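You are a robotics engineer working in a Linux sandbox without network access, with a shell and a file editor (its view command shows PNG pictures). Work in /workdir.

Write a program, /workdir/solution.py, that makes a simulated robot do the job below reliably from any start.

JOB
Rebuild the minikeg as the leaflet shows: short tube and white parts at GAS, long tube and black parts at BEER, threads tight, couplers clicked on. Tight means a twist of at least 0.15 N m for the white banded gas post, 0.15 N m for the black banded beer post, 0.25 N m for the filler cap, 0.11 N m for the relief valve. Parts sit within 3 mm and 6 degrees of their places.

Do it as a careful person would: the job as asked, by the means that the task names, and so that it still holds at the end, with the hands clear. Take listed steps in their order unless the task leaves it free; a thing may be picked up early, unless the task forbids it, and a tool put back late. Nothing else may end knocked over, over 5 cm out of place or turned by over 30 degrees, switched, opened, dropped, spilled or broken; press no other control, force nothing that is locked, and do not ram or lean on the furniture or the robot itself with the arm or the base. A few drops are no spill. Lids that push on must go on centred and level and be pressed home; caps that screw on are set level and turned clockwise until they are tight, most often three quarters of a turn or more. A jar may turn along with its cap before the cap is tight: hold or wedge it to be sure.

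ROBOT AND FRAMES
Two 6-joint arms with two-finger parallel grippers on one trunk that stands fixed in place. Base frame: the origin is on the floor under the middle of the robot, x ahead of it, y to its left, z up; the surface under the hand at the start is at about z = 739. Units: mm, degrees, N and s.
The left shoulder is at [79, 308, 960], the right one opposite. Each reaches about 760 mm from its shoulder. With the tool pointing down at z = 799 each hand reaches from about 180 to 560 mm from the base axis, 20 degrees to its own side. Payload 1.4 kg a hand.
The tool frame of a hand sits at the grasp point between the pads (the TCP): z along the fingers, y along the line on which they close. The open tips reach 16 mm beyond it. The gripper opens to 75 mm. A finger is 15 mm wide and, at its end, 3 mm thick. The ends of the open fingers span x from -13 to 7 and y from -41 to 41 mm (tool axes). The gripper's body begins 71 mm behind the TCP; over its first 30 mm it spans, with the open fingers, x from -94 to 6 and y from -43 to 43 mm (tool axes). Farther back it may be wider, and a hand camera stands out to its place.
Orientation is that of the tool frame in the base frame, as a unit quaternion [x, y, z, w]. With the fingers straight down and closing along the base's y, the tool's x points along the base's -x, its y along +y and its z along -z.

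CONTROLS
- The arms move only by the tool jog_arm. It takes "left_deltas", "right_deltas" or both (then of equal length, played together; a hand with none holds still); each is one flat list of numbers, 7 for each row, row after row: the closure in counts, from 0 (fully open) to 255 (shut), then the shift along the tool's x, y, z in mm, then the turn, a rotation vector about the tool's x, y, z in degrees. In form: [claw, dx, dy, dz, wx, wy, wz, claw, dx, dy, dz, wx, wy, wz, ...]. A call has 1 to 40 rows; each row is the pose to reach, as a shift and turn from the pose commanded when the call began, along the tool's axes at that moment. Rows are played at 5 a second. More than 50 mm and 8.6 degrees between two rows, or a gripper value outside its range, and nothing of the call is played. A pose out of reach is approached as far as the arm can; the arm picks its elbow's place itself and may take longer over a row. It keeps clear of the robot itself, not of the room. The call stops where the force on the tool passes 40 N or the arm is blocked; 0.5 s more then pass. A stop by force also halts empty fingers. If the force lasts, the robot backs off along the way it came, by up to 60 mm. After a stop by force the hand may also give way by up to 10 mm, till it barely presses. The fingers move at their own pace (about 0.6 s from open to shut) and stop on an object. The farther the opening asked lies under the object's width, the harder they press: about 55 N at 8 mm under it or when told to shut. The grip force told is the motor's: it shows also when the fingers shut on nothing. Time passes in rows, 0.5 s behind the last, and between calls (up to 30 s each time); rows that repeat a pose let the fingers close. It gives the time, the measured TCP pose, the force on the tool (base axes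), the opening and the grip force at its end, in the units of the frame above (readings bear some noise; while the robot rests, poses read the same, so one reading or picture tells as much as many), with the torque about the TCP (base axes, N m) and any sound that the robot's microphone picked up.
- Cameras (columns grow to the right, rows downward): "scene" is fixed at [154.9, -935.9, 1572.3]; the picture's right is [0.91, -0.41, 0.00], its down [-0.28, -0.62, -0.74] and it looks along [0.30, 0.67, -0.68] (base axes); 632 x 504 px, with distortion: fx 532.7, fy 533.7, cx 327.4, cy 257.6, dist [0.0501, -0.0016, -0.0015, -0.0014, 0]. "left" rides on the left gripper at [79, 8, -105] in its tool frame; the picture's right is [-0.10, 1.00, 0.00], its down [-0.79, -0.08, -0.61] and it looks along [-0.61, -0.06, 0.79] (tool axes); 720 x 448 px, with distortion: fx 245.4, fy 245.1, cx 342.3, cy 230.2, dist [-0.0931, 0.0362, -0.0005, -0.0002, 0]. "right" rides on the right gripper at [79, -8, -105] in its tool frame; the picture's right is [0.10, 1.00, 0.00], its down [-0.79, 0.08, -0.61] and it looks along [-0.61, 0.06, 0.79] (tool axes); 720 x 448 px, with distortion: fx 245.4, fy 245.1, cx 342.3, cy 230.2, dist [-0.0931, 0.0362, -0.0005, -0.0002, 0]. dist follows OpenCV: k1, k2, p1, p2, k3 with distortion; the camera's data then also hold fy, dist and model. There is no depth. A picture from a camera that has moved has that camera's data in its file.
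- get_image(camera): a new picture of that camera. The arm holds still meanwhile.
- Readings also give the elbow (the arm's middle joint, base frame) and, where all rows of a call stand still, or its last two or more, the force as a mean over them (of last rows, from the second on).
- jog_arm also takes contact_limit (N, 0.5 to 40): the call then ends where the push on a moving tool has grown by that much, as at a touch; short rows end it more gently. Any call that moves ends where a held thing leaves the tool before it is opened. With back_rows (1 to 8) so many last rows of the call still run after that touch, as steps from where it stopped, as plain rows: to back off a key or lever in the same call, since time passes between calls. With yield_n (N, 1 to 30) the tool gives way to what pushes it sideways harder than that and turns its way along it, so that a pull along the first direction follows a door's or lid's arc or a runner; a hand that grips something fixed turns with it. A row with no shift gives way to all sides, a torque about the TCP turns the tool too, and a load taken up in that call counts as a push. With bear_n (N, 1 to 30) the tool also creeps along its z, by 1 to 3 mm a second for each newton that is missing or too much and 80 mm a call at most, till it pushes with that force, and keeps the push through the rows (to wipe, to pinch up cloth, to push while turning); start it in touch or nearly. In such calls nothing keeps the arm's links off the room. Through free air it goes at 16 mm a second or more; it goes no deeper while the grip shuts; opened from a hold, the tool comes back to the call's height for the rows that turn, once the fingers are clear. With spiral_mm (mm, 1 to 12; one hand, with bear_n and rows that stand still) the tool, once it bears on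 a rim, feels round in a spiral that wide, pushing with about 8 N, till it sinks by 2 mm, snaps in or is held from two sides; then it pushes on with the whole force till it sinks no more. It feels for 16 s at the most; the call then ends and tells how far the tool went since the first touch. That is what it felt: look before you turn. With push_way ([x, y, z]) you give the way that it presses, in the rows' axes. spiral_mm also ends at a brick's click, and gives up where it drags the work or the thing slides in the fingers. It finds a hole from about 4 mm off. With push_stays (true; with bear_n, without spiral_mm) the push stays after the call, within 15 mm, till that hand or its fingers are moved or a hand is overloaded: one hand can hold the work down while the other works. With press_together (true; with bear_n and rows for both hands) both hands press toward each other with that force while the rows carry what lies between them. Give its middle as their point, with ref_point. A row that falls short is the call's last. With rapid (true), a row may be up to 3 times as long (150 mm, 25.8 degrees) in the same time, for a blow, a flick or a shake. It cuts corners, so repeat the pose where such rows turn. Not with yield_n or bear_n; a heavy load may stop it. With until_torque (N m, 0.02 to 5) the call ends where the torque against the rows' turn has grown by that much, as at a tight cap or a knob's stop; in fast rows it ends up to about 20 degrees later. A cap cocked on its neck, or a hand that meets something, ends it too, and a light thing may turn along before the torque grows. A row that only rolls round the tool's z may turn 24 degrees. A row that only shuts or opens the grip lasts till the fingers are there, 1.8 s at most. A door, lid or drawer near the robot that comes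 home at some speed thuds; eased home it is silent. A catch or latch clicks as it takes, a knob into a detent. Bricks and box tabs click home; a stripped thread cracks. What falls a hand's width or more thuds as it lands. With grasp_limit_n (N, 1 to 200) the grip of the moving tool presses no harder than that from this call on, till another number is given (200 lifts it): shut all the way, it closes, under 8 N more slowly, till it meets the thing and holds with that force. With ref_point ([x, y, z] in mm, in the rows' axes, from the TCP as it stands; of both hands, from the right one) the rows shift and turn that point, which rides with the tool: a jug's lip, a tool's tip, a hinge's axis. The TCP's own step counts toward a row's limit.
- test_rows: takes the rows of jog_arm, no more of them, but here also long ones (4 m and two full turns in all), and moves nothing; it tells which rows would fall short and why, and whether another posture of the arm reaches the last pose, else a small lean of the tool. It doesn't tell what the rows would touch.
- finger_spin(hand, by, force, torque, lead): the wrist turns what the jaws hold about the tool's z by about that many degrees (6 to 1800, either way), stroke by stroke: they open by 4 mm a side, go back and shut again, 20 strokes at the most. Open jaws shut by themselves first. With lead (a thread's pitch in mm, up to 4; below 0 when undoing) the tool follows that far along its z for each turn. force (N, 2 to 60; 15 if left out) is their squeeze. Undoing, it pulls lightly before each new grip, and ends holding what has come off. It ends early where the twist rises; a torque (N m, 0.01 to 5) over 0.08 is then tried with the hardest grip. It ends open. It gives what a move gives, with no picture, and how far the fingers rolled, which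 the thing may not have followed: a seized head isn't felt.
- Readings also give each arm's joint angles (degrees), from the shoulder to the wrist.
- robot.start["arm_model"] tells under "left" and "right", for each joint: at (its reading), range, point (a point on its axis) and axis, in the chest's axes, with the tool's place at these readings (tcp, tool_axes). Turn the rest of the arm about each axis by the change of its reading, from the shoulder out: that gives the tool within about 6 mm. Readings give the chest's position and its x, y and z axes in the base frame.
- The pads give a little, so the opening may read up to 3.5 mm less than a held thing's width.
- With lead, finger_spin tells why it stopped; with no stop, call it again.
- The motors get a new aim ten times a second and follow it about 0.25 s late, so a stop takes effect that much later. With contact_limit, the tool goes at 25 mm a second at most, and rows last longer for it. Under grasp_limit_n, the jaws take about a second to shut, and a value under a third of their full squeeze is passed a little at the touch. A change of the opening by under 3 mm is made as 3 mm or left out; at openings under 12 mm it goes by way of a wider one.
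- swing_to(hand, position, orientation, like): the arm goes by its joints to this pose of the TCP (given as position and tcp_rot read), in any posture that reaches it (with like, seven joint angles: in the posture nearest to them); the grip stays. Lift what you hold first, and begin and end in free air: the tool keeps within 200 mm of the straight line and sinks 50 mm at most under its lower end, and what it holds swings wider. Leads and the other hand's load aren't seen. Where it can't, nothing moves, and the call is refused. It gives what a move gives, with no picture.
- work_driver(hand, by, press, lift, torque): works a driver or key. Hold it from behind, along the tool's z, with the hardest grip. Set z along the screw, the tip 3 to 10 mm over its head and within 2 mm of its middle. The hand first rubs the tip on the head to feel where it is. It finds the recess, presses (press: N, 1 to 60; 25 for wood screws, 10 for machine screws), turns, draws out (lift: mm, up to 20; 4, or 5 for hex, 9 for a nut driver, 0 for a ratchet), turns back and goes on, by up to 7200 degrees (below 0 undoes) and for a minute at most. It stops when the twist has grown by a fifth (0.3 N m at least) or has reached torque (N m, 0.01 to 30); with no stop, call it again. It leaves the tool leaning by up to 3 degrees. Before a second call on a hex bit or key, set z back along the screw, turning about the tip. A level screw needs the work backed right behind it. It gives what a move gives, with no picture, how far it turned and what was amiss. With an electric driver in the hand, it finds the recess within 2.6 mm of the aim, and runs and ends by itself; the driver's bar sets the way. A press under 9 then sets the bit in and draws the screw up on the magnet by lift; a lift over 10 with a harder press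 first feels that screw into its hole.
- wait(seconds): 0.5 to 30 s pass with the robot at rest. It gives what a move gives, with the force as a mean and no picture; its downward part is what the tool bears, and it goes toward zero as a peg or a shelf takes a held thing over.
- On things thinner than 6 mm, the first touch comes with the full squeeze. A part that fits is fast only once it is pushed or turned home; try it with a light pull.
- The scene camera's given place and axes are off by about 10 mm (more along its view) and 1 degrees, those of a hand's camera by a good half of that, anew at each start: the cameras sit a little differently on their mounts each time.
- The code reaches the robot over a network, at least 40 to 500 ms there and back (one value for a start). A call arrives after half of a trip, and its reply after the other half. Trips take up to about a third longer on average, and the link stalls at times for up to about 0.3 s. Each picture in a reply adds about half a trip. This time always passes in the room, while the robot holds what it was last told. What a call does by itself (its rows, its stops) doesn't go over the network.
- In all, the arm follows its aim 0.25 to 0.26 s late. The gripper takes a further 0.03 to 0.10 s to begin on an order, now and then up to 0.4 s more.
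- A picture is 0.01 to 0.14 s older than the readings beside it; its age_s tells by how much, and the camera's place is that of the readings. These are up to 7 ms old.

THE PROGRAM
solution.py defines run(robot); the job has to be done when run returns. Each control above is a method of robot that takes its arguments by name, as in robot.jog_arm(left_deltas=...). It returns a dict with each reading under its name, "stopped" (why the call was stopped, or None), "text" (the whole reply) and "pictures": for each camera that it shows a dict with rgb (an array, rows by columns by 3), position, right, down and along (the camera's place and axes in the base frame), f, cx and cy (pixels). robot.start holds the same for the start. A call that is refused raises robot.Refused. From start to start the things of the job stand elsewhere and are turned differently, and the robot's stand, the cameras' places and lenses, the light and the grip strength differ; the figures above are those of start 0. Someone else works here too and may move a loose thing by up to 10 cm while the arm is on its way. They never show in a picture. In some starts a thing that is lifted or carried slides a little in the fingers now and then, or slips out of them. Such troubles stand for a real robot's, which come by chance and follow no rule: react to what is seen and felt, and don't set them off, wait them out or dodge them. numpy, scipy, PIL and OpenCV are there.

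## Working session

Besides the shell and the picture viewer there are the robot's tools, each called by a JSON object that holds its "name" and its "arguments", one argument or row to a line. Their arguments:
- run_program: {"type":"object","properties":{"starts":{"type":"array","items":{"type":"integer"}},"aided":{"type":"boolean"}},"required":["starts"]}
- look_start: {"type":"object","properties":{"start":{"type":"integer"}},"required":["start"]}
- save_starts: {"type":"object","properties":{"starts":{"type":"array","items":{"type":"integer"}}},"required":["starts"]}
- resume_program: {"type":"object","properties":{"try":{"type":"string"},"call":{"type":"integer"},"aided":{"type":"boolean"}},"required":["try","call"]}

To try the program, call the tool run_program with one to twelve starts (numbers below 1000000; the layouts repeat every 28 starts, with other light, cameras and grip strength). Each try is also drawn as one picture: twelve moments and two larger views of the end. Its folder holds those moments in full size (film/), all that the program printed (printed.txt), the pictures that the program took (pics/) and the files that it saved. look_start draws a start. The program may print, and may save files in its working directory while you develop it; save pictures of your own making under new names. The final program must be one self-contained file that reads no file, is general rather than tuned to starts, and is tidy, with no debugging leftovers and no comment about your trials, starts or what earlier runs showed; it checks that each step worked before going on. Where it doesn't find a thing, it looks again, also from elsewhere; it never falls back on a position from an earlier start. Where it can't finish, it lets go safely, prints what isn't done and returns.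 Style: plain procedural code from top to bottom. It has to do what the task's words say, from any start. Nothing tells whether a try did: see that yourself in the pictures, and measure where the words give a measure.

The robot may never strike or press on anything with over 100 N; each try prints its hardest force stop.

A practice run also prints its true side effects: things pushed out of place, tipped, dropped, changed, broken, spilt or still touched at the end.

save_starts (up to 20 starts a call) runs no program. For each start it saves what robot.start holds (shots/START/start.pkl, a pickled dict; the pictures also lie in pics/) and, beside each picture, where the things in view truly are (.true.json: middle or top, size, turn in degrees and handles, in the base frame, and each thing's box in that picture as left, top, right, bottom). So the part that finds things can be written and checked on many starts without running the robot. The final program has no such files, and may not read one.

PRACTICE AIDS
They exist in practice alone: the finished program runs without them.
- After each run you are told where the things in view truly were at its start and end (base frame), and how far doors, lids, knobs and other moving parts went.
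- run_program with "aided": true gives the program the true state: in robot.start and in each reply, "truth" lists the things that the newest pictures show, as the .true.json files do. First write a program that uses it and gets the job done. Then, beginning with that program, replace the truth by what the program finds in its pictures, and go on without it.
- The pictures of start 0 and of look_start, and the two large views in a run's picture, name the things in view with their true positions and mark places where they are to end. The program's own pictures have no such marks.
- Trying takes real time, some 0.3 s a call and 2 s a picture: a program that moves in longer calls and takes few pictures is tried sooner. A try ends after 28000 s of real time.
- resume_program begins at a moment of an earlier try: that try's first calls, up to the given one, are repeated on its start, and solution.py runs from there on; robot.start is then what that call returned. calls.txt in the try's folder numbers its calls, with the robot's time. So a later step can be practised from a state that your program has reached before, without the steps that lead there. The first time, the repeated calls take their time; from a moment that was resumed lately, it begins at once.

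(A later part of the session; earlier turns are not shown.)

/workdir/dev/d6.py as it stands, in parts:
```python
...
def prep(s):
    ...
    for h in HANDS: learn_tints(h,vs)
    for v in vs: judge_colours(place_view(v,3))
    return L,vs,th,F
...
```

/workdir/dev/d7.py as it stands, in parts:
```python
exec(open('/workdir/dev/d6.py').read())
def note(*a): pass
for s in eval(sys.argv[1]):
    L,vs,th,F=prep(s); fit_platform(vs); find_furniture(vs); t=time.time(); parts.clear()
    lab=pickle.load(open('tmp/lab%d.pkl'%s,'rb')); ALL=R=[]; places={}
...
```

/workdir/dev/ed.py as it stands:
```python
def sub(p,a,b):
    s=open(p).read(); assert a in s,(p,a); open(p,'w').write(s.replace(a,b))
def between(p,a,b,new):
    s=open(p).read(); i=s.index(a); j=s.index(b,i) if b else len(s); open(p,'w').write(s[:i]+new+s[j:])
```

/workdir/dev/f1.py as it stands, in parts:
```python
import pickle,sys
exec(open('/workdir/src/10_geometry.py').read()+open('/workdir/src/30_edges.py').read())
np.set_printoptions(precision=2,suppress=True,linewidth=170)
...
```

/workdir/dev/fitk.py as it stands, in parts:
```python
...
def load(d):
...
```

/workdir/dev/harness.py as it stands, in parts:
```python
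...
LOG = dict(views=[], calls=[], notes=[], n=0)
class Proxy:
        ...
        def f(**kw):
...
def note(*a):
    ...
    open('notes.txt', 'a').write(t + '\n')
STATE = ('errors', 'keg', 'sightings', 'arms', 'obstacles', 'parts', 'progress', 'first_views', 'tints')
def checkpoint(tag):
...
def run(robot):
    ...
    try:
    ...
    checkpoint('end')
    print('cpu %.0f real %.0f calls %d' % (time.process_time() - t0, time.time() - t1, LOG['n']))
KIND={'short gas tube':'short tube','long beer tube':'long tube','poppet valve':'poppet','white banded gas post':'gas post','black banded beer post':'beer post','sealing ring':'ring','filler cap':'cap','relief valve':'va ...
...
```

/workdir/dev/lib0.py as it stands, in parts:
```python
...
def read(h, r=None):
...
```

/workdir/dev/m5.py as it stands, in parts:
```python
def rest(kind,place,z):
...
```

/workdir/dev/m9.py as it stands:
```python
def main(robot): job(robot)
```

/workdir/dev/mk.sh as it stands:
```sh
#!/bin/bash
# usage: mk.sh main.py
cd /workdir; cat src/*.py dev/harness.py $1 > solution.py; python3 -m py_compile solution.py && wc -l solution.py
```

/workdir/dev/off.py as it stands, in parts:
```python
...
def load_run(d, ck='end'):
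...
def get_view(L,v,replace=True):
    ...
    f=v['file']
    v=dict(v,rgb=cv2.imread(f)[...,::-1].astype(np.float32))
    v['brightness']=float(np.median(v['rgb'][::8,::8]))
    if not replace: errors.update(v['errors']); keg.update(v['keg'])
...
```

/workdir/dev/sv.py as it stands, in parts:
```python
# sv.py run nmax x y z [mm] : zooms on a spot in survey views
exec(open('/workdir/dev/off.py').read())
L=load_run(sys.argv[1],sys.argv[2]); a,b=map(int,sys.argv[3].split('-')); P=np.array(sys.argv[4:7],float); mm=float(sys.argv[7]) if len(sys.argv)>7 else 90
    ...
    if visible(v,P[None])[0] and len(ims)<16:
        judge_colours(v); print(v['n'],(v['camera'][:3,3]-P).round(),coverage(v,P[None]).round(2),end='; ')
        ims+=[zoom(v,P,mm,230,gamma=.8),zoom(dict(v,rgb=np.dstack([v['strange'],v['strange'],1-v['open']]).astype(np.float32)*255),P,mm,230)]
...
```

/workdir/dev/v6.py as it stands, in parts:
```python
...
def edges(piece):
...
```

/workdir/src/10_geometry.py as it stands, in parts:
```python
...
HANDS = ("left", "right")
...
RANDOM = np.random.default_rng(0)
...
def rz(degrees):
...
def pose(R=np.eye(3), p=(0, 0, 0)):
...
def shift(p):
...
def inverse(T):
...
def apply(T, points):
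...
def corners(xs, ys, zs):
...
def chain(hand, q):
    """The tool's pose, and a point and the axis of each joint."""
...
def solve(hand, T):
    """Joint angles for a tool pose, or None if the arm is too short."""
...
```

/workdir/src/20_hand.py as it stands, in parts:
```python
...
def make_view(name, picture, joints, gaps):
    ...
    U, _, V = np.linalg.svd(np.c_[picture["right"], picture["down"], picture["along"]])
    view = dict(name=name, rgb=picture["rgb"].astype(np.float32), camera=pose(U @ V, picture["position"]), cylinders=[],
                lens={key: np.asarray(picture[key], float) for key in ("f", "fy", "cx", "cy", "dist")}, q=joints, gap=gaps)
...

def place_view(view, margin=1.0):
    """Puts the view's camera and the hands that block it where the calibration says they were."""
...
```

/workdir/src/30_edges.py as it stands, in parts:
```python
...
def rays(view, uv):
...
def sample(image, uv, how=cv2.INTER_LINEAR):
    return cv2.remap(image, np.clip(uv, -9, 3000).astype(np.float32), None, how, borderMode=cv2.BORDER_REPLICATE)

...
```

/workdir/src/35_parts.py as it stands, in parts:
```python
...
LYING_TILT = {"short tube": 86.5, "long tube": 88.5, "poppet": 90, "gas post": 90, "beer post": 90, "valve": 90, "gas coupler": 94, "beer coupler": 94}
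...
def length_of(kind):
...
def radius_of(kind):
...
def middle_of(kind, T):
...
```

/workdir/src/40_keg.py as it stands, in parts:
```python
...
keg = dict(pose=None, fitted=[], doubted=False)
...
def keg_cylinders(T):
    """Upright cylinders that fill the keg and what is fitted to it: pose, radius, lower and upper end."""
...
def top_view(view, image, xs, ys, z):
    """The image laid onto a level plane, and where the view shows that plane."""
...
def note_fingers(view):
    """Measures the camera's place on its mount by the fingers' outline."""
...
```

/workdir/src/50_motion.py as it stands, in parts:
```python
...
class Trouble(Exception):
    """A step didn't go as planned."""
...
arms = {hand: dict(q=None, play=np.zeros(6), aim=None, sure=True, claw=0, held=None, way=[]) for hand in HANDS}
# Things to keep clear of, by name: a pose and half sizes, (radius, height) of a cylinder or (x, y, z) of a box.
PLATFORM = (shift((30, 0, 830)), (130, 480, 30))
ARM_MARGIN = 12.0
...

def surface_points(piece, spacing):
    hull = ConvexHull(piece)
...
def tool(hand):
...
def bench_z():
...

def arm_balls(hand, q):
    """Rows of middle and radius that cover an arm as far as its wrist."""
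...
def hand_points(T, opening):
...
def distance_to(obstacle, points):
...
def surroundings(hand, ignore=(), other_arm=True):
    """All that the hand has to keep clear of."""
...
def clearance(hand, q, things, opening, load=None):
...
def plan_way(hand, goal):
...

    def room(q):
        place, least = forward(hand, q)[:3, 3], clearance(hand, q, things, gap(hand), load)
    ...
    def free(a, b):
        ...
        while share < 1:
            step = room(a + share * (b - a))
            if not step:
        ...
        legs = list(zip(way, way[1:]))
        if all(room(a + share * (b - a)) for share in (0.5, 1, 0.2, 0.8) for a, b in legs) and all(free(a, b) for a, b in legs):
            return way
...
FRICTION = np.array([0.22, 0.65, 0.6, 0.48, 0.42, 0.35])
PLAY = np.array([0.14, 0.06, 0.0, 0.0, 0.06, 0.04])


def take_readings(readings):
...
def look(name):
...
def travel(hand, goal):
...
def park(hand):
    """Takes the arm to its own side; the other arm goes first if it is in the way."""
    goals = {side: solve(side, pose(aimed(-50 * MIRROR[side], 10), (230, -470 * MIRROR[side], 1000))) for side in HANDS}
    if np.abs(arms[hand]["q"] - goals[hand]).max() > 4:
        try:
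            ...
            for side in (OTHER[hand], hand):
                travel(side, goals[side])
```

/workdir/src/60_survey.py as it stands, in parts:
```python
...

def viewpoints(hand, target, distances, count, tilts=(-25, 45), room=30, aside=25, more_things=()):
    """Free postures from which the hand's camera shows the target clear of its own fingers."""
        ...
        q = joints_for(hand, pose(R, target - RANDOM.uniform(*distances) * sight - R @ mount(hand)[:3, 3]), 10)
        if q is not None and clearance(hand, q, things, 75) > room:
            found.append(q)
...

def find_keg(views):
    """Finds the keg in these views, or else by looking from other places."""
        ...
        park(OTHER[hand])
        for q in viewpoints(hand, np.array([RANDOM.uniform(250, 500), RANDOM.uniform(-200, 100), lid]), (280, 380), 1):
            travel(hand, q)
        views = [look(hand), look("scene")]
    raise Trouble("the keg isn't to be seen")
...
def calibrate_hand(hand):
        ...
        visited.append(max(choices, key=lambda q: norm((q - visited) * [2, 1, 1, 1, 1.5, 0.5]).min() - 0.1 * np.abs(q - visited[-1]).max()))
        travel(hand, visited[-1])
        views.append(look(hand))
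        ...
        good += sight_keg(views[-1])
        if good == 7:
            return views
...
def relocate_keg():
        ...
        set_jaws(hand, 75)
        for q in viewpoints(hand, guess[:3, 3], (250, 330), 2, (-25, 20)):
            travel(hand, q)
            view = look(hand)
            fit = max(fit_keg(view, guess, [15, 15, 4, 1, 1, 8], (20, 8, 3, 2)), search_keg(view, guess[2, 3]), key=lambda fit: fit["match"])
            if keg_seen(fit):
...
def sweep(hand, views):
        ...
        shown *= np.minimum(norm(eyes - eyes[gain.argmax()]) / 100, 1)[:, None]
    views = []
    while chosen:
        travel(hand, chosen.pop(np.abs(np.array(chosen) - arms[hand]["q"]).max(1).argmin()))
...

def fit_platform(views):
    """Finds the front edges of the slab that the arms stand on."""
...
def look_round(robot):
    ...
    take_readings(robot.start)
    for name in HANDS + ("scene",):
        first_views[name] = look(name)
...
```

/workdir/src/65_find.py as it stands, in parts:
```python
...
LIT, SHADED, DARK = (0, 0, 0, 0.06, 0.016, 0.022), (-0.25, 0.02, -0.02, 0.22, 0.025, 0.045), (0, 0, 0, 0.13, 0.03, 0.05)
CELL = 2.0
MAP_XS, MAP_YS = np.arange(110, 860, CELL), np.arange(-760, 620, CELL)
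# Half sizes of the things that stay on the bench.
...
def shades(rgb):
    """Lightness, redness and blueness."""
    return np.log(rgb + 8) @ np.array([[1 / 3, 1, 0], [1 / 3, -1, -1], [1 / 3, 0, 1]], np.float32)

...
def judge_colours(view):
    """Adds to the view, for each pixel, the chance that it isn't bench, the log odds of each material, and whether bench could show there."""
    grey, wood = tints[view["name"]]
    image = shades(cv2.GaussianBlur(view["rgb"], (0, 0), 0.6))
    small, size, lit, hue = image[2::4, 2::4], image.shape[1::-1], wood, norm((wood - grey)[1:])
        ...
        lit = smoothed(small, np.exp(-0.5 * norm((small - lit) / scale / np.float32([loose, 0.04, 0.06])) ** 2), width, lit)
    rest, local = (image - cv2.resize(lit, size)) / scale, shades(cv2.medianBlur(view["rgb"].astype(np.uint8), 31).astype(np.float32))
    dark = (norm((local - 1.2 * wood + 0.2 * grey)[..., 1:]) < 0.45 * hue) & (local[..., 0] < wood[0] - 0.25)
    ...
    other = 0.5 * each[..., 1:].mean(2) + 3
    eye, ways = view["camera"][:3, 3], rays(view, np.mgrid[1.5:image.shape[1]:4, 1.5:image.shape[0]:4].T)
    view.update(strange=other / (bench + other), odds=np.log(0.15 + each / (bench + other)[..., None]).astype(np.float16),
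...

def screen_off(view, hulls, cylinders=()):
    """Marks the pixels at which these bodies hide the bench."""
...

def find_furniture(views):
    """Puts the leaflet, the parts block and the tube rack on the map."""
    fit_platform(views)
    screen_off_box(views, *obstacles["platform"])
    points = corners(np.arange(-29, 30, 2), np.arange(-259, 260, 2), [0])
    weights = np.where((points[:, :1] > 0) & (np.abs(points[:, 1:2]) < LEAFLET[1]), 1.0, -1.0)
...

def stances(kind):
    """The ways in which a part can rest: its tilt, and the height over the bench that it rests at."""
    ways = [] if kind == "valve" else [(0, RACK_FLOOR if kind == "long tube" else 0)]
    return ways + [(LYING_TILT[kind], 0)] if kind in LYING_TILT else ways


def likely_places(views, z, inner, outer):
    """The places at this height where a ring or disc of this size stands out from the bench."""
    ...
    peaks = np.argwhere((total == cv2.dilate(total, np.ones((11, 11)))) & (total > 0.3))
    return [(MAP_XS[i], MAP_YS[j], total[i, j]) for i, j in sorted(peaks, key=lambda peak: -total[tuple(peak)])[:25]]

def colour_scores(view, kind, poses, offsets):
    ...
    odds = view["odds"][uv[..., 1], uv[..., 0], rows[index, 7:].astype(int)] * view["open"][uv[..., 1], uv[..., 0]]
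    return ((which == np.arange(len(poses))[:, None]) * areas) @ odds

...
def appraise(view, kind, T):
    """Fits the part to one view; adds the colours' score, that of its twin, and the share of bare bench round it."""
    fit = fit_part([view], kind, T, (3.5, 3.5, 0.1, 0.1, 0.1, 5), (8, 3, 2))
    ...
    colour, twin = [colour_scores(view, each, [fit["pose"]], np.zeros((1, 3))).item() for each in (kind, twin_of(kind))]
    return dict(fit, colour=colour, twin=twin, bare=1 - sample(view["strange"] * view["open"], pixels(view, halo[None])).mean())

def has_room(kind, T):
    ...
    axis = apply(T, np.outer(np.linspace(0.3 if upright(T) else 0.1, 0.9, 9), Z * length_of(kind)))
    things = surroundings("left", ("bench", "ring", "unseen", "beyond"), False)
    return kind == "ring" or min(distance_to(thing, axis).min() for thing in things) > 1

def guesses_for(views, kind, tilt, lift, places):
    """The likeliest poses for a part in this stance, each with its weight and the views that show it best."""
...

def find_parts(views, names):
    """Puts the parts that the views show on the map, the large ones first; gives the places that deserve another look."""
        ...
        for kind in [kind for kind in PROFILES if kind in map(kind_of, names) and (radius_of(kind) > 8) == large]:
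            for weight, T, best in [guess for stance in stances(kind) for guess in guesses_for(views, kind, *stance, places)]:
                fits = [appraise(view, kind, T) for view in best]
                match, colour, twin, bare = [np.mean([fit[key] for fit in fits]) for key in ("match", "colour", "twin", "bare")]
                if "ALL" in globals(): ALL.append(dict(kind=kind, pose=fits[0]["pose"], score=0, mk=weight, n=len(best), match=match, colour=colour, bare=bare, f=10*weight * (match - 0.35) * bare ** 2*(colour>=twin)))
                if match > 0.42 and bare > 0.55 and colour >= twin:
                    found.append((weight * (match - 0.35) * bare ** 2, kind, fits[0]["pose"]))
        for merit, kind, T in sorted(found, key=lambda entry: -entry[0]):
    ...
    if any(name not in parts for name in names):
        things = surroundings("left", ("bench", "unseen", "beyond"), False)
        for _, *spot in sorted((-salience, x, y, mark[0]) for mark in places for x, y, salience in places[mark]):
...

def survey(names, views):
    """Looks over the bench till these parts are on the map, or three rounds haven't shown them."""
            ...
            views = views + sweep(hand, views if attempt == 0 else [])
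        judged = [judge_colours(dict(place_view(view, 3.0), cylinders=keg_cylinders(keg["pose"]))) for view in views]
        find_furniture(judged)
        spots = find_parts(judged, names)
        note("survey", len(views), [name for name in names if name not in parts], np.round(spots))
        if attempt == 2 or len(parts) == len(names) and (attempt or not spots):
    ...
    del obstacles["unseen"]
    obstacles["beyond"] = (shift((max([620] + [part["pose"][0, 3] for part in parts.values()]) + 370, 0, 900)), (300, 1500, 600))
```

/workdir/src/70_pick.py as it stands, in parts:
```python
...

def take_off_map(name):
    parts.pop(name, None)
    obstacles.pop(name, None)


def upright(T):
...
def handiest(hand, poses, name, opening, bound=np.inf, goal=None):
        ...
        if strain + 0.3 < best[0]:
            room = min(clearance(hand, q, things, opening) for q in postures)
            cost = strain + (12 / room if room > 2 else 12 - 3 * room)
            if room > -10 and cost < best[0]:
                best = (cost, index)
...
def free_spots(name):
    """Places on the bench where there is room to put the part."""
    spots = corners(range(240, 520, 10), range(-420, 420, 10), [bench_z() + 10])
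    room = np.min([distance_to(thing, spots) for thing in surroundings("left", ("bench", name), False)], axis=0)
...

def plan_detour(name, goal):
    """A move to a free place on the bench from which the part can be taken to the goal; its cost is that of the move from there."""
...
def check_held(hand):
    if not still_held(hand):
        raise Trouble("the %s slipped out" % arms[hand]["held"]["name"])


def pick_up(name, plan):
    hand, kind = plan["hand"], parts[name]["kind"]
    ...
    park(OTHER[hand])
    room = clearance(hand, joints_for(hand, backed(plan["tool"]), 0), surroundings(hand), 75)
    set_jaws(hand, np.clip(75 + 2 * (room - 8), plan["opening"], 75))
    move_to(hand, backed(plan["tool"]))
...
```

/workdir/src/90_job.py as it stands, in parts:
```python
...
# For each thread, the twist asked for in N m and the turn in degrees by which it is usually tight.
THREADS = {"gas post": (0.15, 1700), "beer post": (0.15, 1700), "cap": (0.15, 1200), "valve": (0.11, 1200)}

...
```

View /workdir/tmp/a.png

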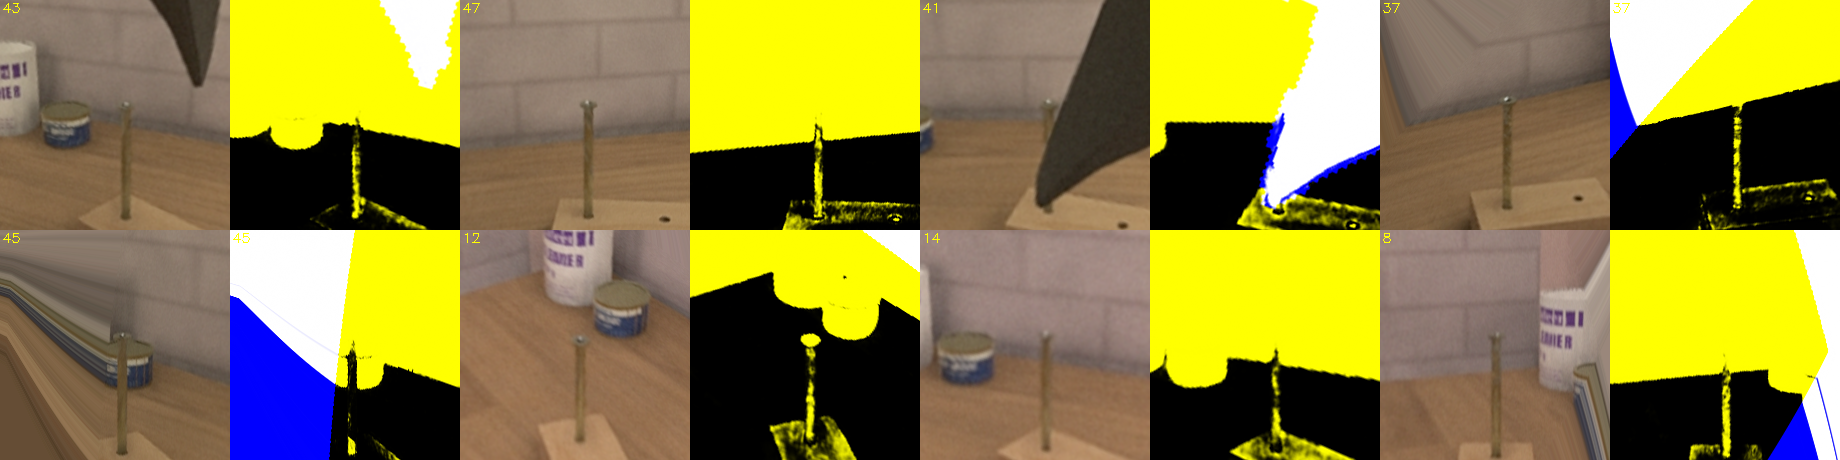

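```bash
cd /workdir && cat > tmp/e.py <<'E'
exec(open('dev/ed.py').read())
sub('src/90_job.py','"cap": (0.15, 1200)','"cap": (0.25, 1200)')
# memory
sub('src/20_hand.py','rgb=picture["rgb"].astype(np.float32)','rgb=np.array(picture["rgb"], np.uint8)')
sub('src/30_edges.py','return cv2.remap(image, np.clip(uv, -9, 3000).astype(np.float32), None','return cv2.remap(np.asarray(image, np.float32), np.clip(uv, -9, 3000).astype(np.float32), None')
p='src/65_find.py'
sub(p,'image = shades(cv2.GaussianBlur(view["rgb"], (0, 0), 0.6))','image = shades(cv2.GaussianBlur(np.float32(view["rgb"]), (0, 0), 0.6))')
sub(p,'return np.log(rgb + 8) @','return np.log(np.float32(rgb) + 8) @')
sub(p,'shades(cv2.medianBlur(view["rgb"].astype(np.uint8), 31).astype(np.float32))','shades(cv2.medianBlur(view["rgb"], 31))')
sub(p,'''the chance that it isn't bench, the log odds of each material, and whether bench could show there."""''','''the chance that it isn't bench and the log odds of each material."""''')
between(p,'    eye, ways = view["camera"][:3, 3], rays(view, np.mgrid','def screen_off(view','''    view.update(strange=np.float16(other / (bench + other)), odds=np.int8(np.rint(np.log(0.15 + each / (bench + other)[..., None]) / ODDS_STEP)))


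def bench_view(view):
    """The view with its colours judged, and with the pixels marked at which the bench could show."""
    if "odds" not in view:
        judge_colours(view)
    view = dict(place_view(view, 3.0), cylinders=keg_cylinders(keg["pose"]), open=np.ones(view["strange"].shape, np.uint8))
    height, width = view["open"].shape
    eye, ways = view["camera"][:3, 3], rays(view, np.mgrid[1.5:width:4, 1.5:height:4].T)
    view["ground"] = np.float32(eye + ways * (bench_z() - eye[2]) / np.minimum(ways[:, 2:], -0.01))
    screen_off(view, view["hulls"], [(T, radius + 5, low, high + 5) for T, radius, low, high in view["cylinders"]])
    return view


''')
sub(p,'CELL = 2.0\nMAP_XS, MAP_YS = np.arange(110, 860, CELL), np.arange(-760, 620, CELL)','ODDS_STEP, CELL = 0.025, 2.0\nMAP_XS, MAP_YS = np.arange(110, 860, CELL), np.arange(-760, 620, CELL)')
sub(p,'return ((which == np.arange(len(poses))[:, None]) * areas) @ odds','return ((which == np.arange(len(poses))[:, None]) * areas) @ odds * ODDS_STEP')
sub(p,'''def find_furniture(views):
    """Puts the leaflet, the parts block and the tube rack on the map."""
    fit_platform(views)
    screen_off_box(views, *obstacles["platform"])
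''','''def find_room(views):
    """Finds the bench's front edge and its ends, and puts what borders on the bench on the map."""
    cell, (depth, length) = 5.0, BENCH_SIZE
    xs, ys = np.arange(0, 700, cell), np.arange(-1100, 900, cell)
    total, count, guesses = 0, 0.5, []
    for view in views:
        flat, shown = top_view(view, np.dstack([(0.5 - view["strange"]) * view["open"], view["open"]]), xs, ys, bench_z())
        total, count = total + flat[..., 0] * shown, count + flat[..., 1] * shown
    for yaw in np.arange(-20, 20, 0.5):
        strips = np.rint(corners(xs, ys, [0]) @ rz(yaw) / cell).astype(int).T[:2] + 300
        front, side = [np.convolve(np.bincount(each, (total / count).ravel(), 600), np.repeat([1, -1], 4), "same") for each in strips]
        ends = np.roll(side, int(length / cell)) - side
        guesses.append((front.max() + ends.max(), yaw, cell * (front.argmax() - 300), cell * (ends.argmax() - 300)))
    _, yaw, front, left = max(guesses)
    note("room", yaw, front, left)
    T = room["corner"] = pose(rz(yaw)) @ shift((front, left, bench_z()))
    obstacles.update({"left wall": (T @ shift(Y * (35 + WALL[1])), WALL), "next bench": (T @ shift(-Y * (length + 100 + WALL[1])), WALL),
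                      "back wall": (T @ shift(X * (depth + WALL[0])), WALL), "tins": (T @ shift(X * depth), (180, 260, 600))})


def find_furniture(views):
    """Puts the room, the leaflet, the parts block and the tube rack on the map."""
    if not room:
        fit_platform(views)
    screen_off_box(views, *obstacles["platform"])
    if not room:
        find_room(views)
''')
between(p,'def stances(kind)','def likely_places','''def stances(kind):
    """The tilts at which a part can rest."""
    return [0] * (kind != "valve") + [tilt for each, tilt in LYING_TILT.items() if each == kind]


''')
sub(p,'''    return [(MAP_XS[i], MAP_YS[j], total[i, j]) for i, j in sorted(peaks, key=lambda peak: -total[tuple(peak)])[:25]]''',
'''    places = [(MAP_XS[i], MAP_YS[j], total[i, j]) for i, j in sorted(peaks, key=lambda peak: -total[tuple(peak)])]
    return [place for place in places if from_edge(place) > 12][:25]''')
sub(p,'surroundings("left", ("bench", "ring", "unseen", "beyond"), False)','surroundings("left", ("bench", "ring", "unseen"), False)')
sub(p,'surroundings("left", ("bench", "unseen", "beyond"), False)','surroundings("left", ("bench", "unseen"), False)')
between(p,'def guesses_for','def find_parts','''def guesses_for(views, kind, tilt, places):
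    """The likeliest poses for a part at this tilt, each with its weight and the views that show it best."""
    height, racked = radius_of(kind) if tilt else length_of(kind), kind == "long tube" and not tilt
    mark = (bench_z() + min((10, 24, 52, 75), key=lambda z: abs(z - height)), 22 * (kind == "ring"), min((6, 12, 27), key=lambda r: abs(r - radius_of(kind))))
    if mark not in places:
        holes = [(x, y, 1.0) for x, y, _ in apply(obstacles["rack"][0], [RACK_HOLE * Y, -RACK_HOLE * Y])]
        places[mark] = holes if racked else likely_places(views, *mark)
    guesses = []
    for x, y, salience in places[mark]:
        best = best_views(views, (x, y, mark[0]) + corners((-1, 1), (-1, 1), [0]) * (mark[2] + 2), 4)
        if best:
            score, T = match_colours(best, kind, shift(Z * RACK_FLOOR * racked) @ resting(kind, (x, y), 0, tilt))
            usual = 0.4 if tilt and radius_of(kind) < 8 else 1.0
            if has_room(kind, T) and (score > 0 or "tube" in kind):
                guesses.append((max(score, 100) ** 0.5 * salience ** 2 * usual * len(best) / (len(best) + 1), T, best))
    return sorted(guesses, key=lambda guess: -guess[0])[:6]


''')
sub(p,'for stance in stances(kind) for guess in guesses_for(views, kind, *stance, places)','for tilt in stances(kind) for guess in guesses_for(views, kind, tilt, places)')
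between(p,'    views = []\n    for q in sorted(choices, key=lambda q: -coverage(imagined','def survey','''    points = spot + corners((-25, 0, 25), (-25, 0, 25), [0])
    return views_from(hand, sorted(choices, key=lambda q: -coverage(imagined(hand, q), points).sum())[:2])


''')
between(p,'        judged = [judge_colours','        note("survey"','''        judged = [bench_view(view) for view in views]
        find_furniture(judged)
        spots = find_parts(judged, names)
''')
between(p,'    obstacles["beyond"] = ',None,'')
p='src/60_survey.py'
between(p,'    views = []\n    while chosen:','def fit_platform','''    return views_from(hand, chosen)


''')
sub(p,'def find_keg(views):','''def views_from(hand, postures):
    """Views from those of the postures that the arm gets to, the nearest first."""
    views, postures = [], list(postures)
    while postures:
        try:
            travel(hand, postures.pop(np.abs(np.array(postures) - arms[hand]["q"]).max(1).argmin()))
            views.append(look(hand))
        except Trouble as trouble:
            note("  no view", trouble)
            continue
    return views


def find_keg(views):''')
sub(p,'''        for q in viewpoints(hand, np.array([RANDOM.uniform(250, 500), RANDOM.uniform(-200, 100), lid]), (280, 380), 1):
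            travel(hand, q)
        views = [look(hand), look("scene")]''','''        target = np.array([RANDOM.uniform(250, 500), RANDOM.uniform(-200, 100), lid])
        views = views_from(hand, viewpoints(hand, target, (280, 380), 1)) + [look("scene")]''')
between(p,'        travel(hand, visited[-1])','        if good == 7','''        for view in views_from(hand, visited[-1:]):
            views.append(view)
            if len(views) < 5:
                note_fingers(view)
            good += sight_keg(view)
''')
sub(p,'''        for q in viewpoints(hand, guess[:3, 3], (250, 330), 2, (-25, 20)):
            travel(hand, q)
            view = look(hand)
''','''        for view in views_from(hand, viewpoints(hand, guess[:3, 3], (250, 330), 2, (-25, 20))):
''')
sub(p,'''    for name in HANDS + ("scene",):''','''    obstacles["left wall"] = (shift(Y * (max(500, hand_points(tool("left"), 75)[:, 1].max()) + WALL[1])), WALL)
    for name in HANDS + ("scene",):''')
p='src/50_motion.py'
between(p,'PLATFORM = (shift','def surface_points','''PLATFORM, WALL = (shift((30, 0, 830)), (130, 480, 30)), (2000, 2000, 2000)
obstacles = {"platform": PLATFORM, "trunk": (shift((-60, 0, 1200)), (110, 400)),
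             "bench": (shift((500, 0, 650)), (900, 1500, 100)), "unseen": (shift((500, 0, 790)), (900, 1500, 100)),
             "back wall": (shift(X * (600 + WALL[0])), WALL), "next bench": (shift(-Y * (760 + WALL[1])), WALL)}
# The room's frame lies at the bench's front left corner.
room = {}
BENCH_SIZE, ARM_MARGIN = (750, 1290), 12.0


''')
sub(p,'def arm_balls(hand, q):','''def from_edge(points):
    """How far these points lie inside the bench's edges."""
    local = apply(inverse(room["corner"]), points)[..., :2] * [1, -1]
    return np.minimum(local, BENCH_SIZE - local).min(-1)


def arm_balls(hand, q):''')
sub(p,'    def room(q):','    def space(q):'); sub(p,'step = room(a','step = space(a'); sub(p,'all(room(a','all(space(a')
between(p,'    goals = {side: solve(side','    if np.abs(arms[hand]["q"] - goals','')
sub(p,'goals[hand]','PARKED[hand]'); sub(p,'goals[side]','PARKED[side]')
sub(p,'PLAY = np.array([0.14, 0.06, 0.0, 0.0, 0.06, 0.04])\n','PLAY = np.array([0.14, 0.06, 0.0, 0.0, 0.06, 0.04])\nPARKED = {"left": np.array([20, -20, 95, 76, 0, 0.0]), "right": np.array([-45, -20, 95, 76, 0, 0.0])}\n')
p='src/60_survey.py'
sub(p,'tilts=(-25, 45), room=30,','tilts=(-25, 45), space=30,'); sub(p,'75) > room:','75) > space:')
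p='src/70_pick.py'
sub(p,'''            room = min(clearance(hand, q, things, opening) for q in postures)
            cost = strain + (12 / room if room > 2 else 12 - 3 * room)
            if room > -10 and''','''            space = min(clearance(hand, q, things, opening) for q in postures)
            cost = strain + (12 / space if space > 2 else 12 - 3 * space)
            if space > -10 and''')
between(p,'    spots = corners(range(240','def plan_detour','''    spots = corners(range(240, 560, 10), range(-420, 420, 10), [bench_z() + 10])
    spots = spots[from_edge(spots) > 130]
    space = np.min([distance_to(thing, spots) for thing in surroundings("left", ("bench", name), False)], axis=0)
    return spots[space > min(85, np.percentile(space, 90))]


''')
sub(p,'    room = clearance(hand, joints_for','    space = clearance(hand, joints_for'); sub(p,'(room - 8)','(space - 8)')
sub(p,'''    if not still_held(hand):
        let_go(hand)
        raise Trouble("the fingers missed the %s" % name)
    take_off_map(name)
''','''    take_off_map(name)
    if not still_held(hand):
        let_go(hand)
        raise Trouble("the fingers missed the %s" % name)
''')
sub('dev/harness.py',"'first_views', 'tints')","'first_views', 'tints', 'room')")
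sub('dev/off.py',"[...,::-1].astype(np.float32))\n    v['brightness']","[...,::-1].copy())\n    v['brightness']")
sub('dev/d6.py',"    for v in vs: judge_colours(place_view(v,3))","    vs=[bench_view(v) for v in vs]; room.clear()")
sub('dev/d7.py',"fit_platform(vs); ","")
sub('dev/d10.py',"fit_platform(vs); ","")
sub('dev/sv.py',"judge_colours(v);","v=bench_view(v);")
E
python3 tmp/e.py && grep -n "\broom\b" src/*.py | grep -v '"""' ; cat > tmp/q.py <<'E'
exec(open('/workdir/dev/off.py').read())
L=load_run('034_start4','survey')
for h in HANDS:
    q=PARKED[h]; T,p,a=chain(h,q); print(T[:3,3],p[2],p[3],hand_points(T,75).min(0),hand_points(T,75).max(0),clearance(h,q,surroundings(h,other_arm=False),75))
E
python3 tmp/q.py; (python3 dev/d7.py "range(0,13,2)" > tmp/o1 &  python3 dev/d7.py "range(1,13,2)" > tmp/o2; wait; cat tmp/o1 tmp/o2)
```

```text
src/50_motion.py:15:# The room's frame lies at the bench's front left corner.
src/50_motion.py:16:room = {}
src/50_motion.py:46:    local = apply(inverse(room["corner"]), points)[..., :2] * [1, -1]
src/65_find.py:167:    note("room", yaw, front, left)
src/65_find.py:168:    T = room["corner"] = pose(rz(yaw)) @ shift((front, left, bench_z()))
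src/65_find.py:175:    if not room:
src/65_find.py:178:    if not room:
src/80_place.py:181:        raise Trouble("no room to turn the %s" % kind)
[ 275.09  378.29 1097.85] [  -6.05  275.96 1208.08] [ 201.73  351.59 1329.44] [ 128.5   303.51 1081.51] [ 350.26  458.23 1308.65] 60.0
[ 221.85 -461.85 1097.85] [  10.3  -250.3  1208.08] [ 166.65 -406.65 1329.44] [ 103.   -547.43 1081.51] [ 307.43 -343.   1308.65] 60.0
0 55 45s missed [('short tube', array([614., 172., 747.]), 7, 0)]
2 46 39s missed []
4 58 44s missed []
6 52 48s missed []
8 48 39s missed []
10 50 43s missed [('poppet', array([159., -69., 757.]), 4, 0)]
12 46 20s missed []
1 48 41s missed []
3 48 42s missed []
5 45 40s missed []
7 55 41s missed []
9 52 49s missed []
11 46 36s missed [('short tube', array([670., -29., 775.]), 7, 0), ('long tube', array([712.,  87., 820.]), 4, 0), ('valve', array([551., 134., 758.]), 5, 0)]
```

```bash
cd /workdir && python3 dev/d8.py | head -22; python3 dev/d10.py "[(11,'long tube',(712,87,70)),(11,'valve',(551,134)),(11,'short tube',(670,-29,26)),(0,'short tube',(614,172))]"
```

```text
short tube 12 median 25
   worst  s0 f8 c303/0 m0.64 b0.93 k3.31 n4 | s7 f13 c-229/0 m0.57 b0.96 k6.20 n4 | s3 f17 c268/0 m0.58 b0.94 k8.64 n4
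   false  s1 f3 c147/0 m0.49 b0.97 k2.27 n4 poppet False
   false  s3 f3 c-46/0 m0.58 b0.89 k1.67 n1 [ 299. -635.] True
   false  s0 f2 c-169/0 m0.52 b0.89 k1.76 n4 poppet False
long tube 12 median 29
   worst  s7 f17 c-86/0 m0.57 b1.00 k8.00 n4 | s2 f19 c105/0 m0.65 b0.92 k7.71 n3 | s8 f20 c6/0 m0.62 b1.00 k7.50 n3
   false  s0 f2 c-171/0 m0.43 b1.00 k1.99 n4 short tube False
   false  s9 f0 c-892/0 m0.35 b1.00 k0.44 n4 short tube False
   false  s10 f-0 c-823/0 m0.34 b0.97 k1.07 n4 poppet False
poppet 26 median 12
   worst  s10 f4 c-34/0 m0.64 b0.91 k1.81 n4 | s1 f5 c158/0 m0.57 b0.97 k2.40 n4 | s4 f7 c122/0 m0.56 b0.99 k3.27 n4
   false  s10 f5 c-50/0 m0.48 b0.93 k4.46 n4 short tube True
   false  s0 f4 c132/0 m0.51 b0.97 k2.36 n4 short tube False
   false  s0 f3 c-3/0 m0.45 b0.96 k2.92 n4 short tube True
gas post 13 median 29
   worst  s3 f13 c710/0 m0.51 b0.98 k8.58 n2 | s7 f17 c670/0 m0.48 b0.99 k13.09 n4 | s1 f22 c852/0 m0.54 b1.00 k11.51 n3
   false  s9 f13 c1152/0 m0.47 b0.95 k11.85 n4 gas coupler False
   false  s0 f12 c433/0 m0.47 b0.97 k10.04 n4 beer post True
   false  s10 f10 c1349/0 m0.48 b0.88 k10.41 n4 gas coupler False
beer post 13 median 26
   worst  s10 f9 c644/0 m0.63 b0.86 k4.38 n3 | s3 f20 c657/0 m0.55 b1.00 k9.99 n4 | s1 f20 c690/0 m0.54 b1.00 k10.64 n4
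11 long tube None
[array([0.64]), array([0.51]), array([0.3])]
11 valve {'score': 0.0, 'mk': 3.56, 'match': 0.67, 'colour': 321.87, 'bare': 1.0, 'f': 11.44}
[array([0.95]), array([0.91]), array([0.71])]
11 short tube None
[array([0.69]), array([0.71]), array([0.7])]
0 short tube {'score': 0.0, 'mk': 3.31, 'match': 0.64, 'colour': 303.0, 'bare': 0.93, 'f': 8.28}
[array([0.82]), array([0.74]), array([0.73])]
```

View /workdir/tmp/a.png

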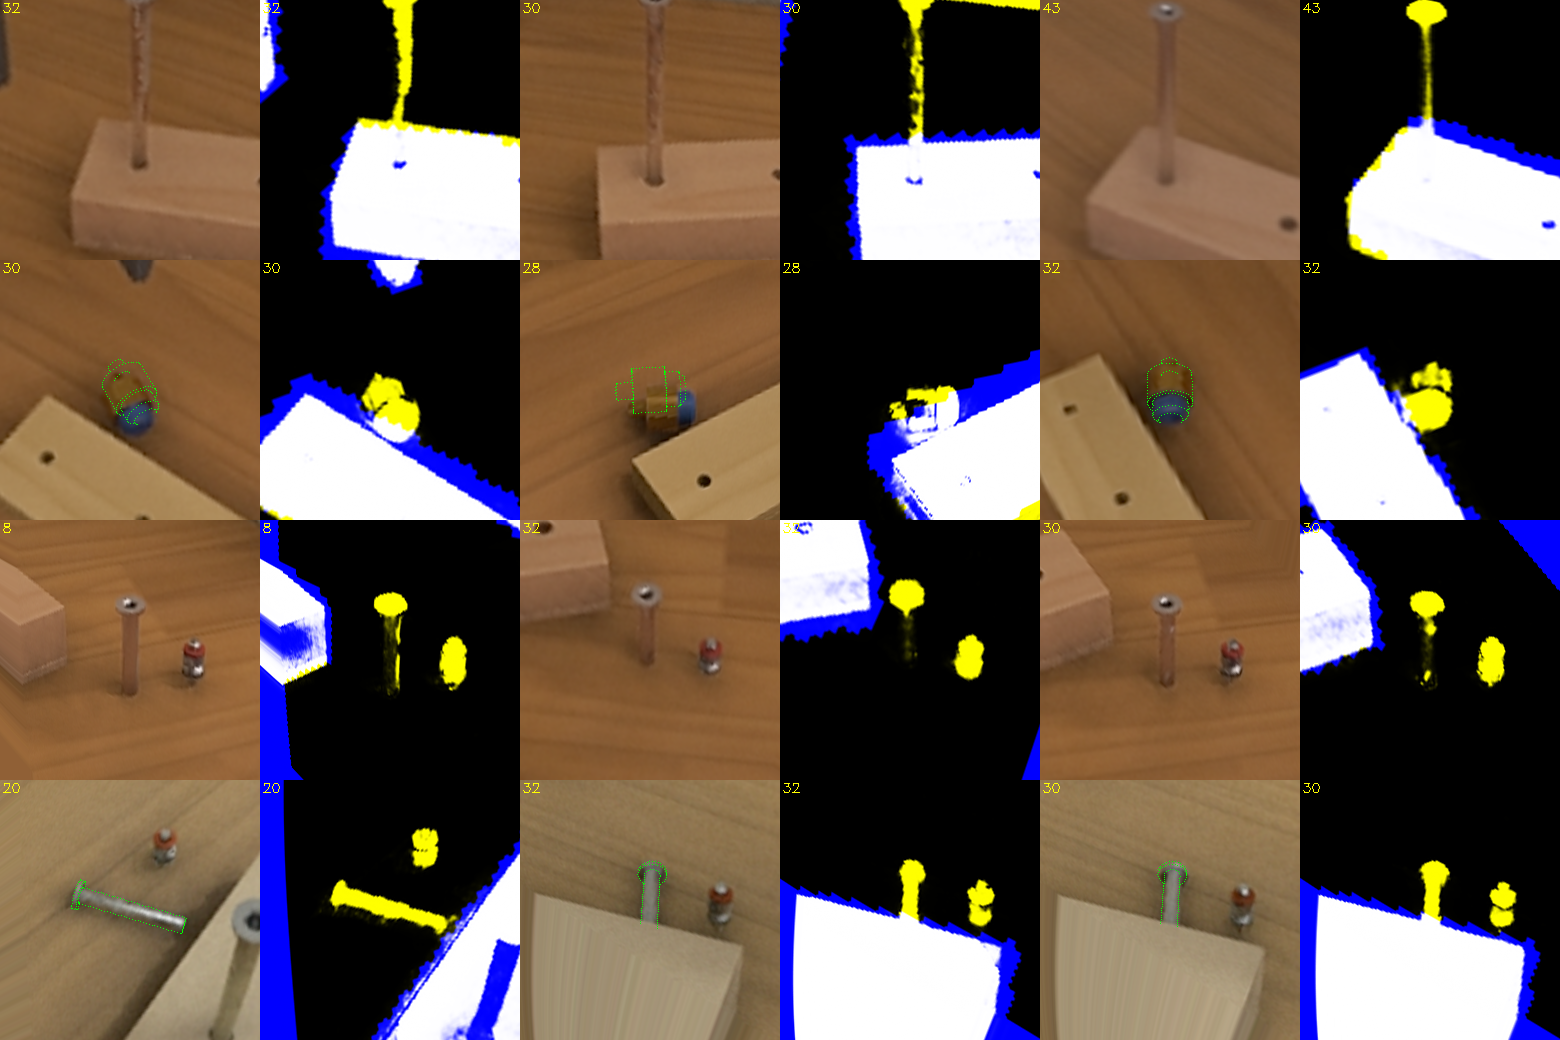

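```bash
cd /workdir && cat > tmp/q.py <<'E'
exec(open('/workdir/dev/off.py').read())
for s,ks in ((11,('short tube','long tube','valve')),(0,('short tube',)),(10,('poppet',))):
    R=pickle.load(open('tmp/R%d.pkl'%s,'rb')); lab=pickle.load(open('tmp/lab%d.pkl'%s,'rb'))
    for k in ks:
        print(s,k,[(middle_of(k,l[1]).round(),l[1][:3,2].round(1)) for l in lab if l[0]==k])
        for r in sorted([r for r in R if r['kind']==k],key=lambda r:-r['f'])[:3]: print('   ',middle_of(k,r['pose']).round(),r['pose'][:3,2].round(1),'f%.0f m%.2f c%.0f'%(r['f'],r['match'],r['colour']))
E
python3 tmp/q.py
```

```text
11 short tube [(array([670., -29., 775.]), array([0., 0., 1.]))]
    [682. -27. 775.] [-0. -0.  1.] f11 m0.60 c-34
    [691. -60. 754.] [-1.  -0.1  0.1] f1 m0.39 c-279
    [ 636. -121.  754.] [-1.  -0.   0.1] f0 m0.37 c-280
11 long tube [(array([712.,  87., 820.]), array([0., 0., 1.]))]
    [725.  87. 820.] [0. 0. 1.] f27 m0.66 c200
    [686. -51. 754.] [-0.7 -0.7  0. ] f-3 m0.22 c-1100
    [ 626. -138.  754.] [-0.7  0.7  0. ] f-3 m0.19 c-1111
11 valve [(array([551., 134., 758.]), array([-0.3,  0.9,  0. ]))]
    [562. 135. 759.] [-0.6 -0.8  0. ] f11 m0.67 c322
0 short tube [(array([614., 172., 747.]), array([0.8, 0.7, 0.1]))]
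    [610. 177. 749.] [0.9 0.5 0.1] f8 m0.64 c303
    [609. 182. 749.] [-0.9 -0.4  0.1] f6 m0.67 c245
    [618. 148. 749.] [-1.  -0.2  0.1] f2 m0.52 c-169
10 poppet [(array([392.,   3., 757.]), array([0., 0., 1.])), (array([159., -69., 757.]), array([0., 0., 1.]))]
    [392.   3. 756.] [-0.  0.  1.] f12 m0.68 c34
    [568.  -2. 756.] [-0. -0.  1.] f5 m0.48 c-50
    [159. -67. 756.] [ 0. -0.  1.] f4 m0.64 c-34
```

```bash
cd /workdir && cat > tmp/e.py <<'E'
exec(open('dev/ed.py').read())
p='src/65_find.py'
sub(p,'''    return dict(fit, colour=colour, twin=twin, bare=''','''    score = pose_scores(edge_odds(view, middle, length_of(kind) / 2 + radius_of(kind) + 25), kind, fit["pose"], fit["pose"][None]).item()
    return dict(fit, colour=colour, twin=twin, score=score, bare=''')
sub(p,'score=0, mk=weight','score=np.mean([f["score"] for f in fits]), mk=weight')
E
python3 tmp/e.py;  (python3 dev/d7.py "range(0,13,2)" > tmp/o1 &  python3 dev/d7.py "range(1,13,2)" > tmp/o2; wait); python3 dev/d8.py | sed 's/ b[01].[0-9]*//g; s/ k[0-9.]*//g'
```

```text
short tube 12 median 25
   worst  s0 f8 c303/6 m0.64 n4 | s7 f13 c-229/26 m0.57 n4 | s3 f17 c268/18 m0.58 n4
   false  s1 f3 c147/-7 m0.49 n4 poppet False
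   false  s3 f3 c-46/-1 m0.58 n1 [ 299. -635.] True
   false  s0 f2 c-169/-5 m0.52 n4 poppet False
long tube 12 median 29
   worst  s7 f17 c-86/37 m0.57 n4 | s2 f19 c105/28 m0.65 n3 | s8 f20 c6/34 m0.62 n3
   false  s0 f2 c-171/-0 m0.43 n4 short tube False
   false  s9 f0 c-892/-4 m0.35 n4 short tube False
   false  s10 f-0 c-823/-12 m0.34 n4 poppet False
poppet 26 median 12
   worst  s10 f4 c-34/35 m0.64 n4 | s1 f5 c158/1 m0.57 n4 | s4 f7 c122/49 m0.56 n4
   false  s10 f5 c-50/1 m0.48 n4 short tube True
   false  s0 f4 c132/-2 m0.51 n4 short tube False
   false  s0 f3 c-3/-10 m0.45 n4 short tube True
gas post 13 median 29
   worst  s3 f13 c710/3 m0.51 n2 | s7 f17 c670/-2 m0.48 n4 | s1 f22 c852/12 m0.54 n3
   false  s9 f13 c1152/-3 m0.47 n4 gas coupler False
   false  s0 f12 c433/-24 m0.47 n4 beer post True
   false  s10 f10 c1349/2 m0.48 n4 gas coupler False
beer post 13 median 26
   worst  s10 f9 c644/22 m0.63 n3 | s3 f20 c657/21 m0.55 n4 | s1 f20 c690/26 m0.54 n4
   false  s7 f5 c205/-16 m0.41 n4 beer coupler False
   false  s4 f3 c969/-6 m0.40 n4 cap False
   false  s6 f2 c-85/-5 m0.44 n4 beer coupler False
ring 13 median 89
   worst  s7 f36 c874/142 m0.73 n2 | s1 f54 c704/151 m0.75 n4 | s9 f63 c406/227 m0.81 n4
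cap 13 median 67
   worst  s3 f47 c2793/49 m0.51 n4 | s2 f49 c1492/68 m0.58 n4 | s11 f64 c3119/87 m0.56 n4
   false  s7 f-1 c-96/-30 m0.15 n2 [ 147. -588.] True
   false  s2 f-2 c418/-13 m0.27 n1 gas coupler True
valve 12 median 27
   worst  s7 f7 c132/145 m0.58 n4 | s6 f15 c384/77 m0.52 n4 | s4 f19 c655/142 m0.62 n4
   false  s4 f1 c3/3 m0.43 n4 cap False
gas coupler 13 median 31
   worst  s2 f12 c2028/25 m0.43 n3 | s6 f19 c2277/19 m0.48 n4 | s4 f19 c2170/16 m0.48 n4
   false  s0 f9 c109/-19 m0.49 n4 beer post True
   false  s4 f7 c256/-27 m0.47 n4 beer post False
   false  s7 f6 c201/-18 m0.41 n4 gas post False
beer coupler 13 median 40
   worst  s4 f34 c1951/27 m0.61 n3 | s2 f35 c2035/42 m0.55 n4 | s7 f36 c1508/26 m0.57 n4
   false  s12 f6 c1194/-22 m0.40 n4 beer coupler True
   false  s4 f5 c1143/-30 m0.44 n3 beer coupler True
   false  s7 f2 c845/-22 m0.38 n4 beer coupler True
```

```bash
cd /workdir && cat > tmp/e.py <<'E'
exec(open('dev/ed.py').read())
p='src/65_find.py'
sub(p,'''adds the colours' score, that of its twin, and the share of bare bench round it."""''','''adds the colours' score, that of its twin, that of its edges, and the share of bare bench round it."""''')
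sub(p,'''match, colour, twin, bare = [np.mean([fit[key] for fit in fits]) for key in ("match", "colour", "twin", "bare")]''','''match, colour, twin, score, bare = [np.mean([fit[key] for fit in fits]) for key in ("match", "colour", "twin", "score", "bare")]
                merit = weight * (match - 0.35) * bare ** 2 * (0.6 + 0.5 * np.tanh((score - SEEN) / 8))''')
sub(p,'f=10*weight * (match - 0.35) * bare ** 2*','f=10*merit*')
sub(p,'''and colour >= twin:
                    found.append((weight * (match - 0.35) * bare ** 2, kind,''','''and colour >= twin and score > -SEEN:
                    found.append((merit, kind,''')
sub('dev/harness.py',"print('cpu %.0f real %.0f calls %d' % (time.process_time() - t0, time.time() - t1, LOG['n']))","import resource; print('cpu %.0f real %.0f calls %d MB %d' % (time.process_time() - t0, time.time() - t1, LOG['n'], resource.getrusage(0).ru_maxrss/1024))")
E
python3 tmp/e.py; dev/mk.sh dev/m9.py; (while true; do free -m | awk '/Mem/{print $3}'; sleep 20; done > tmp/mem.txt 2>&1 &)
```

```text
2254 solution.py
```

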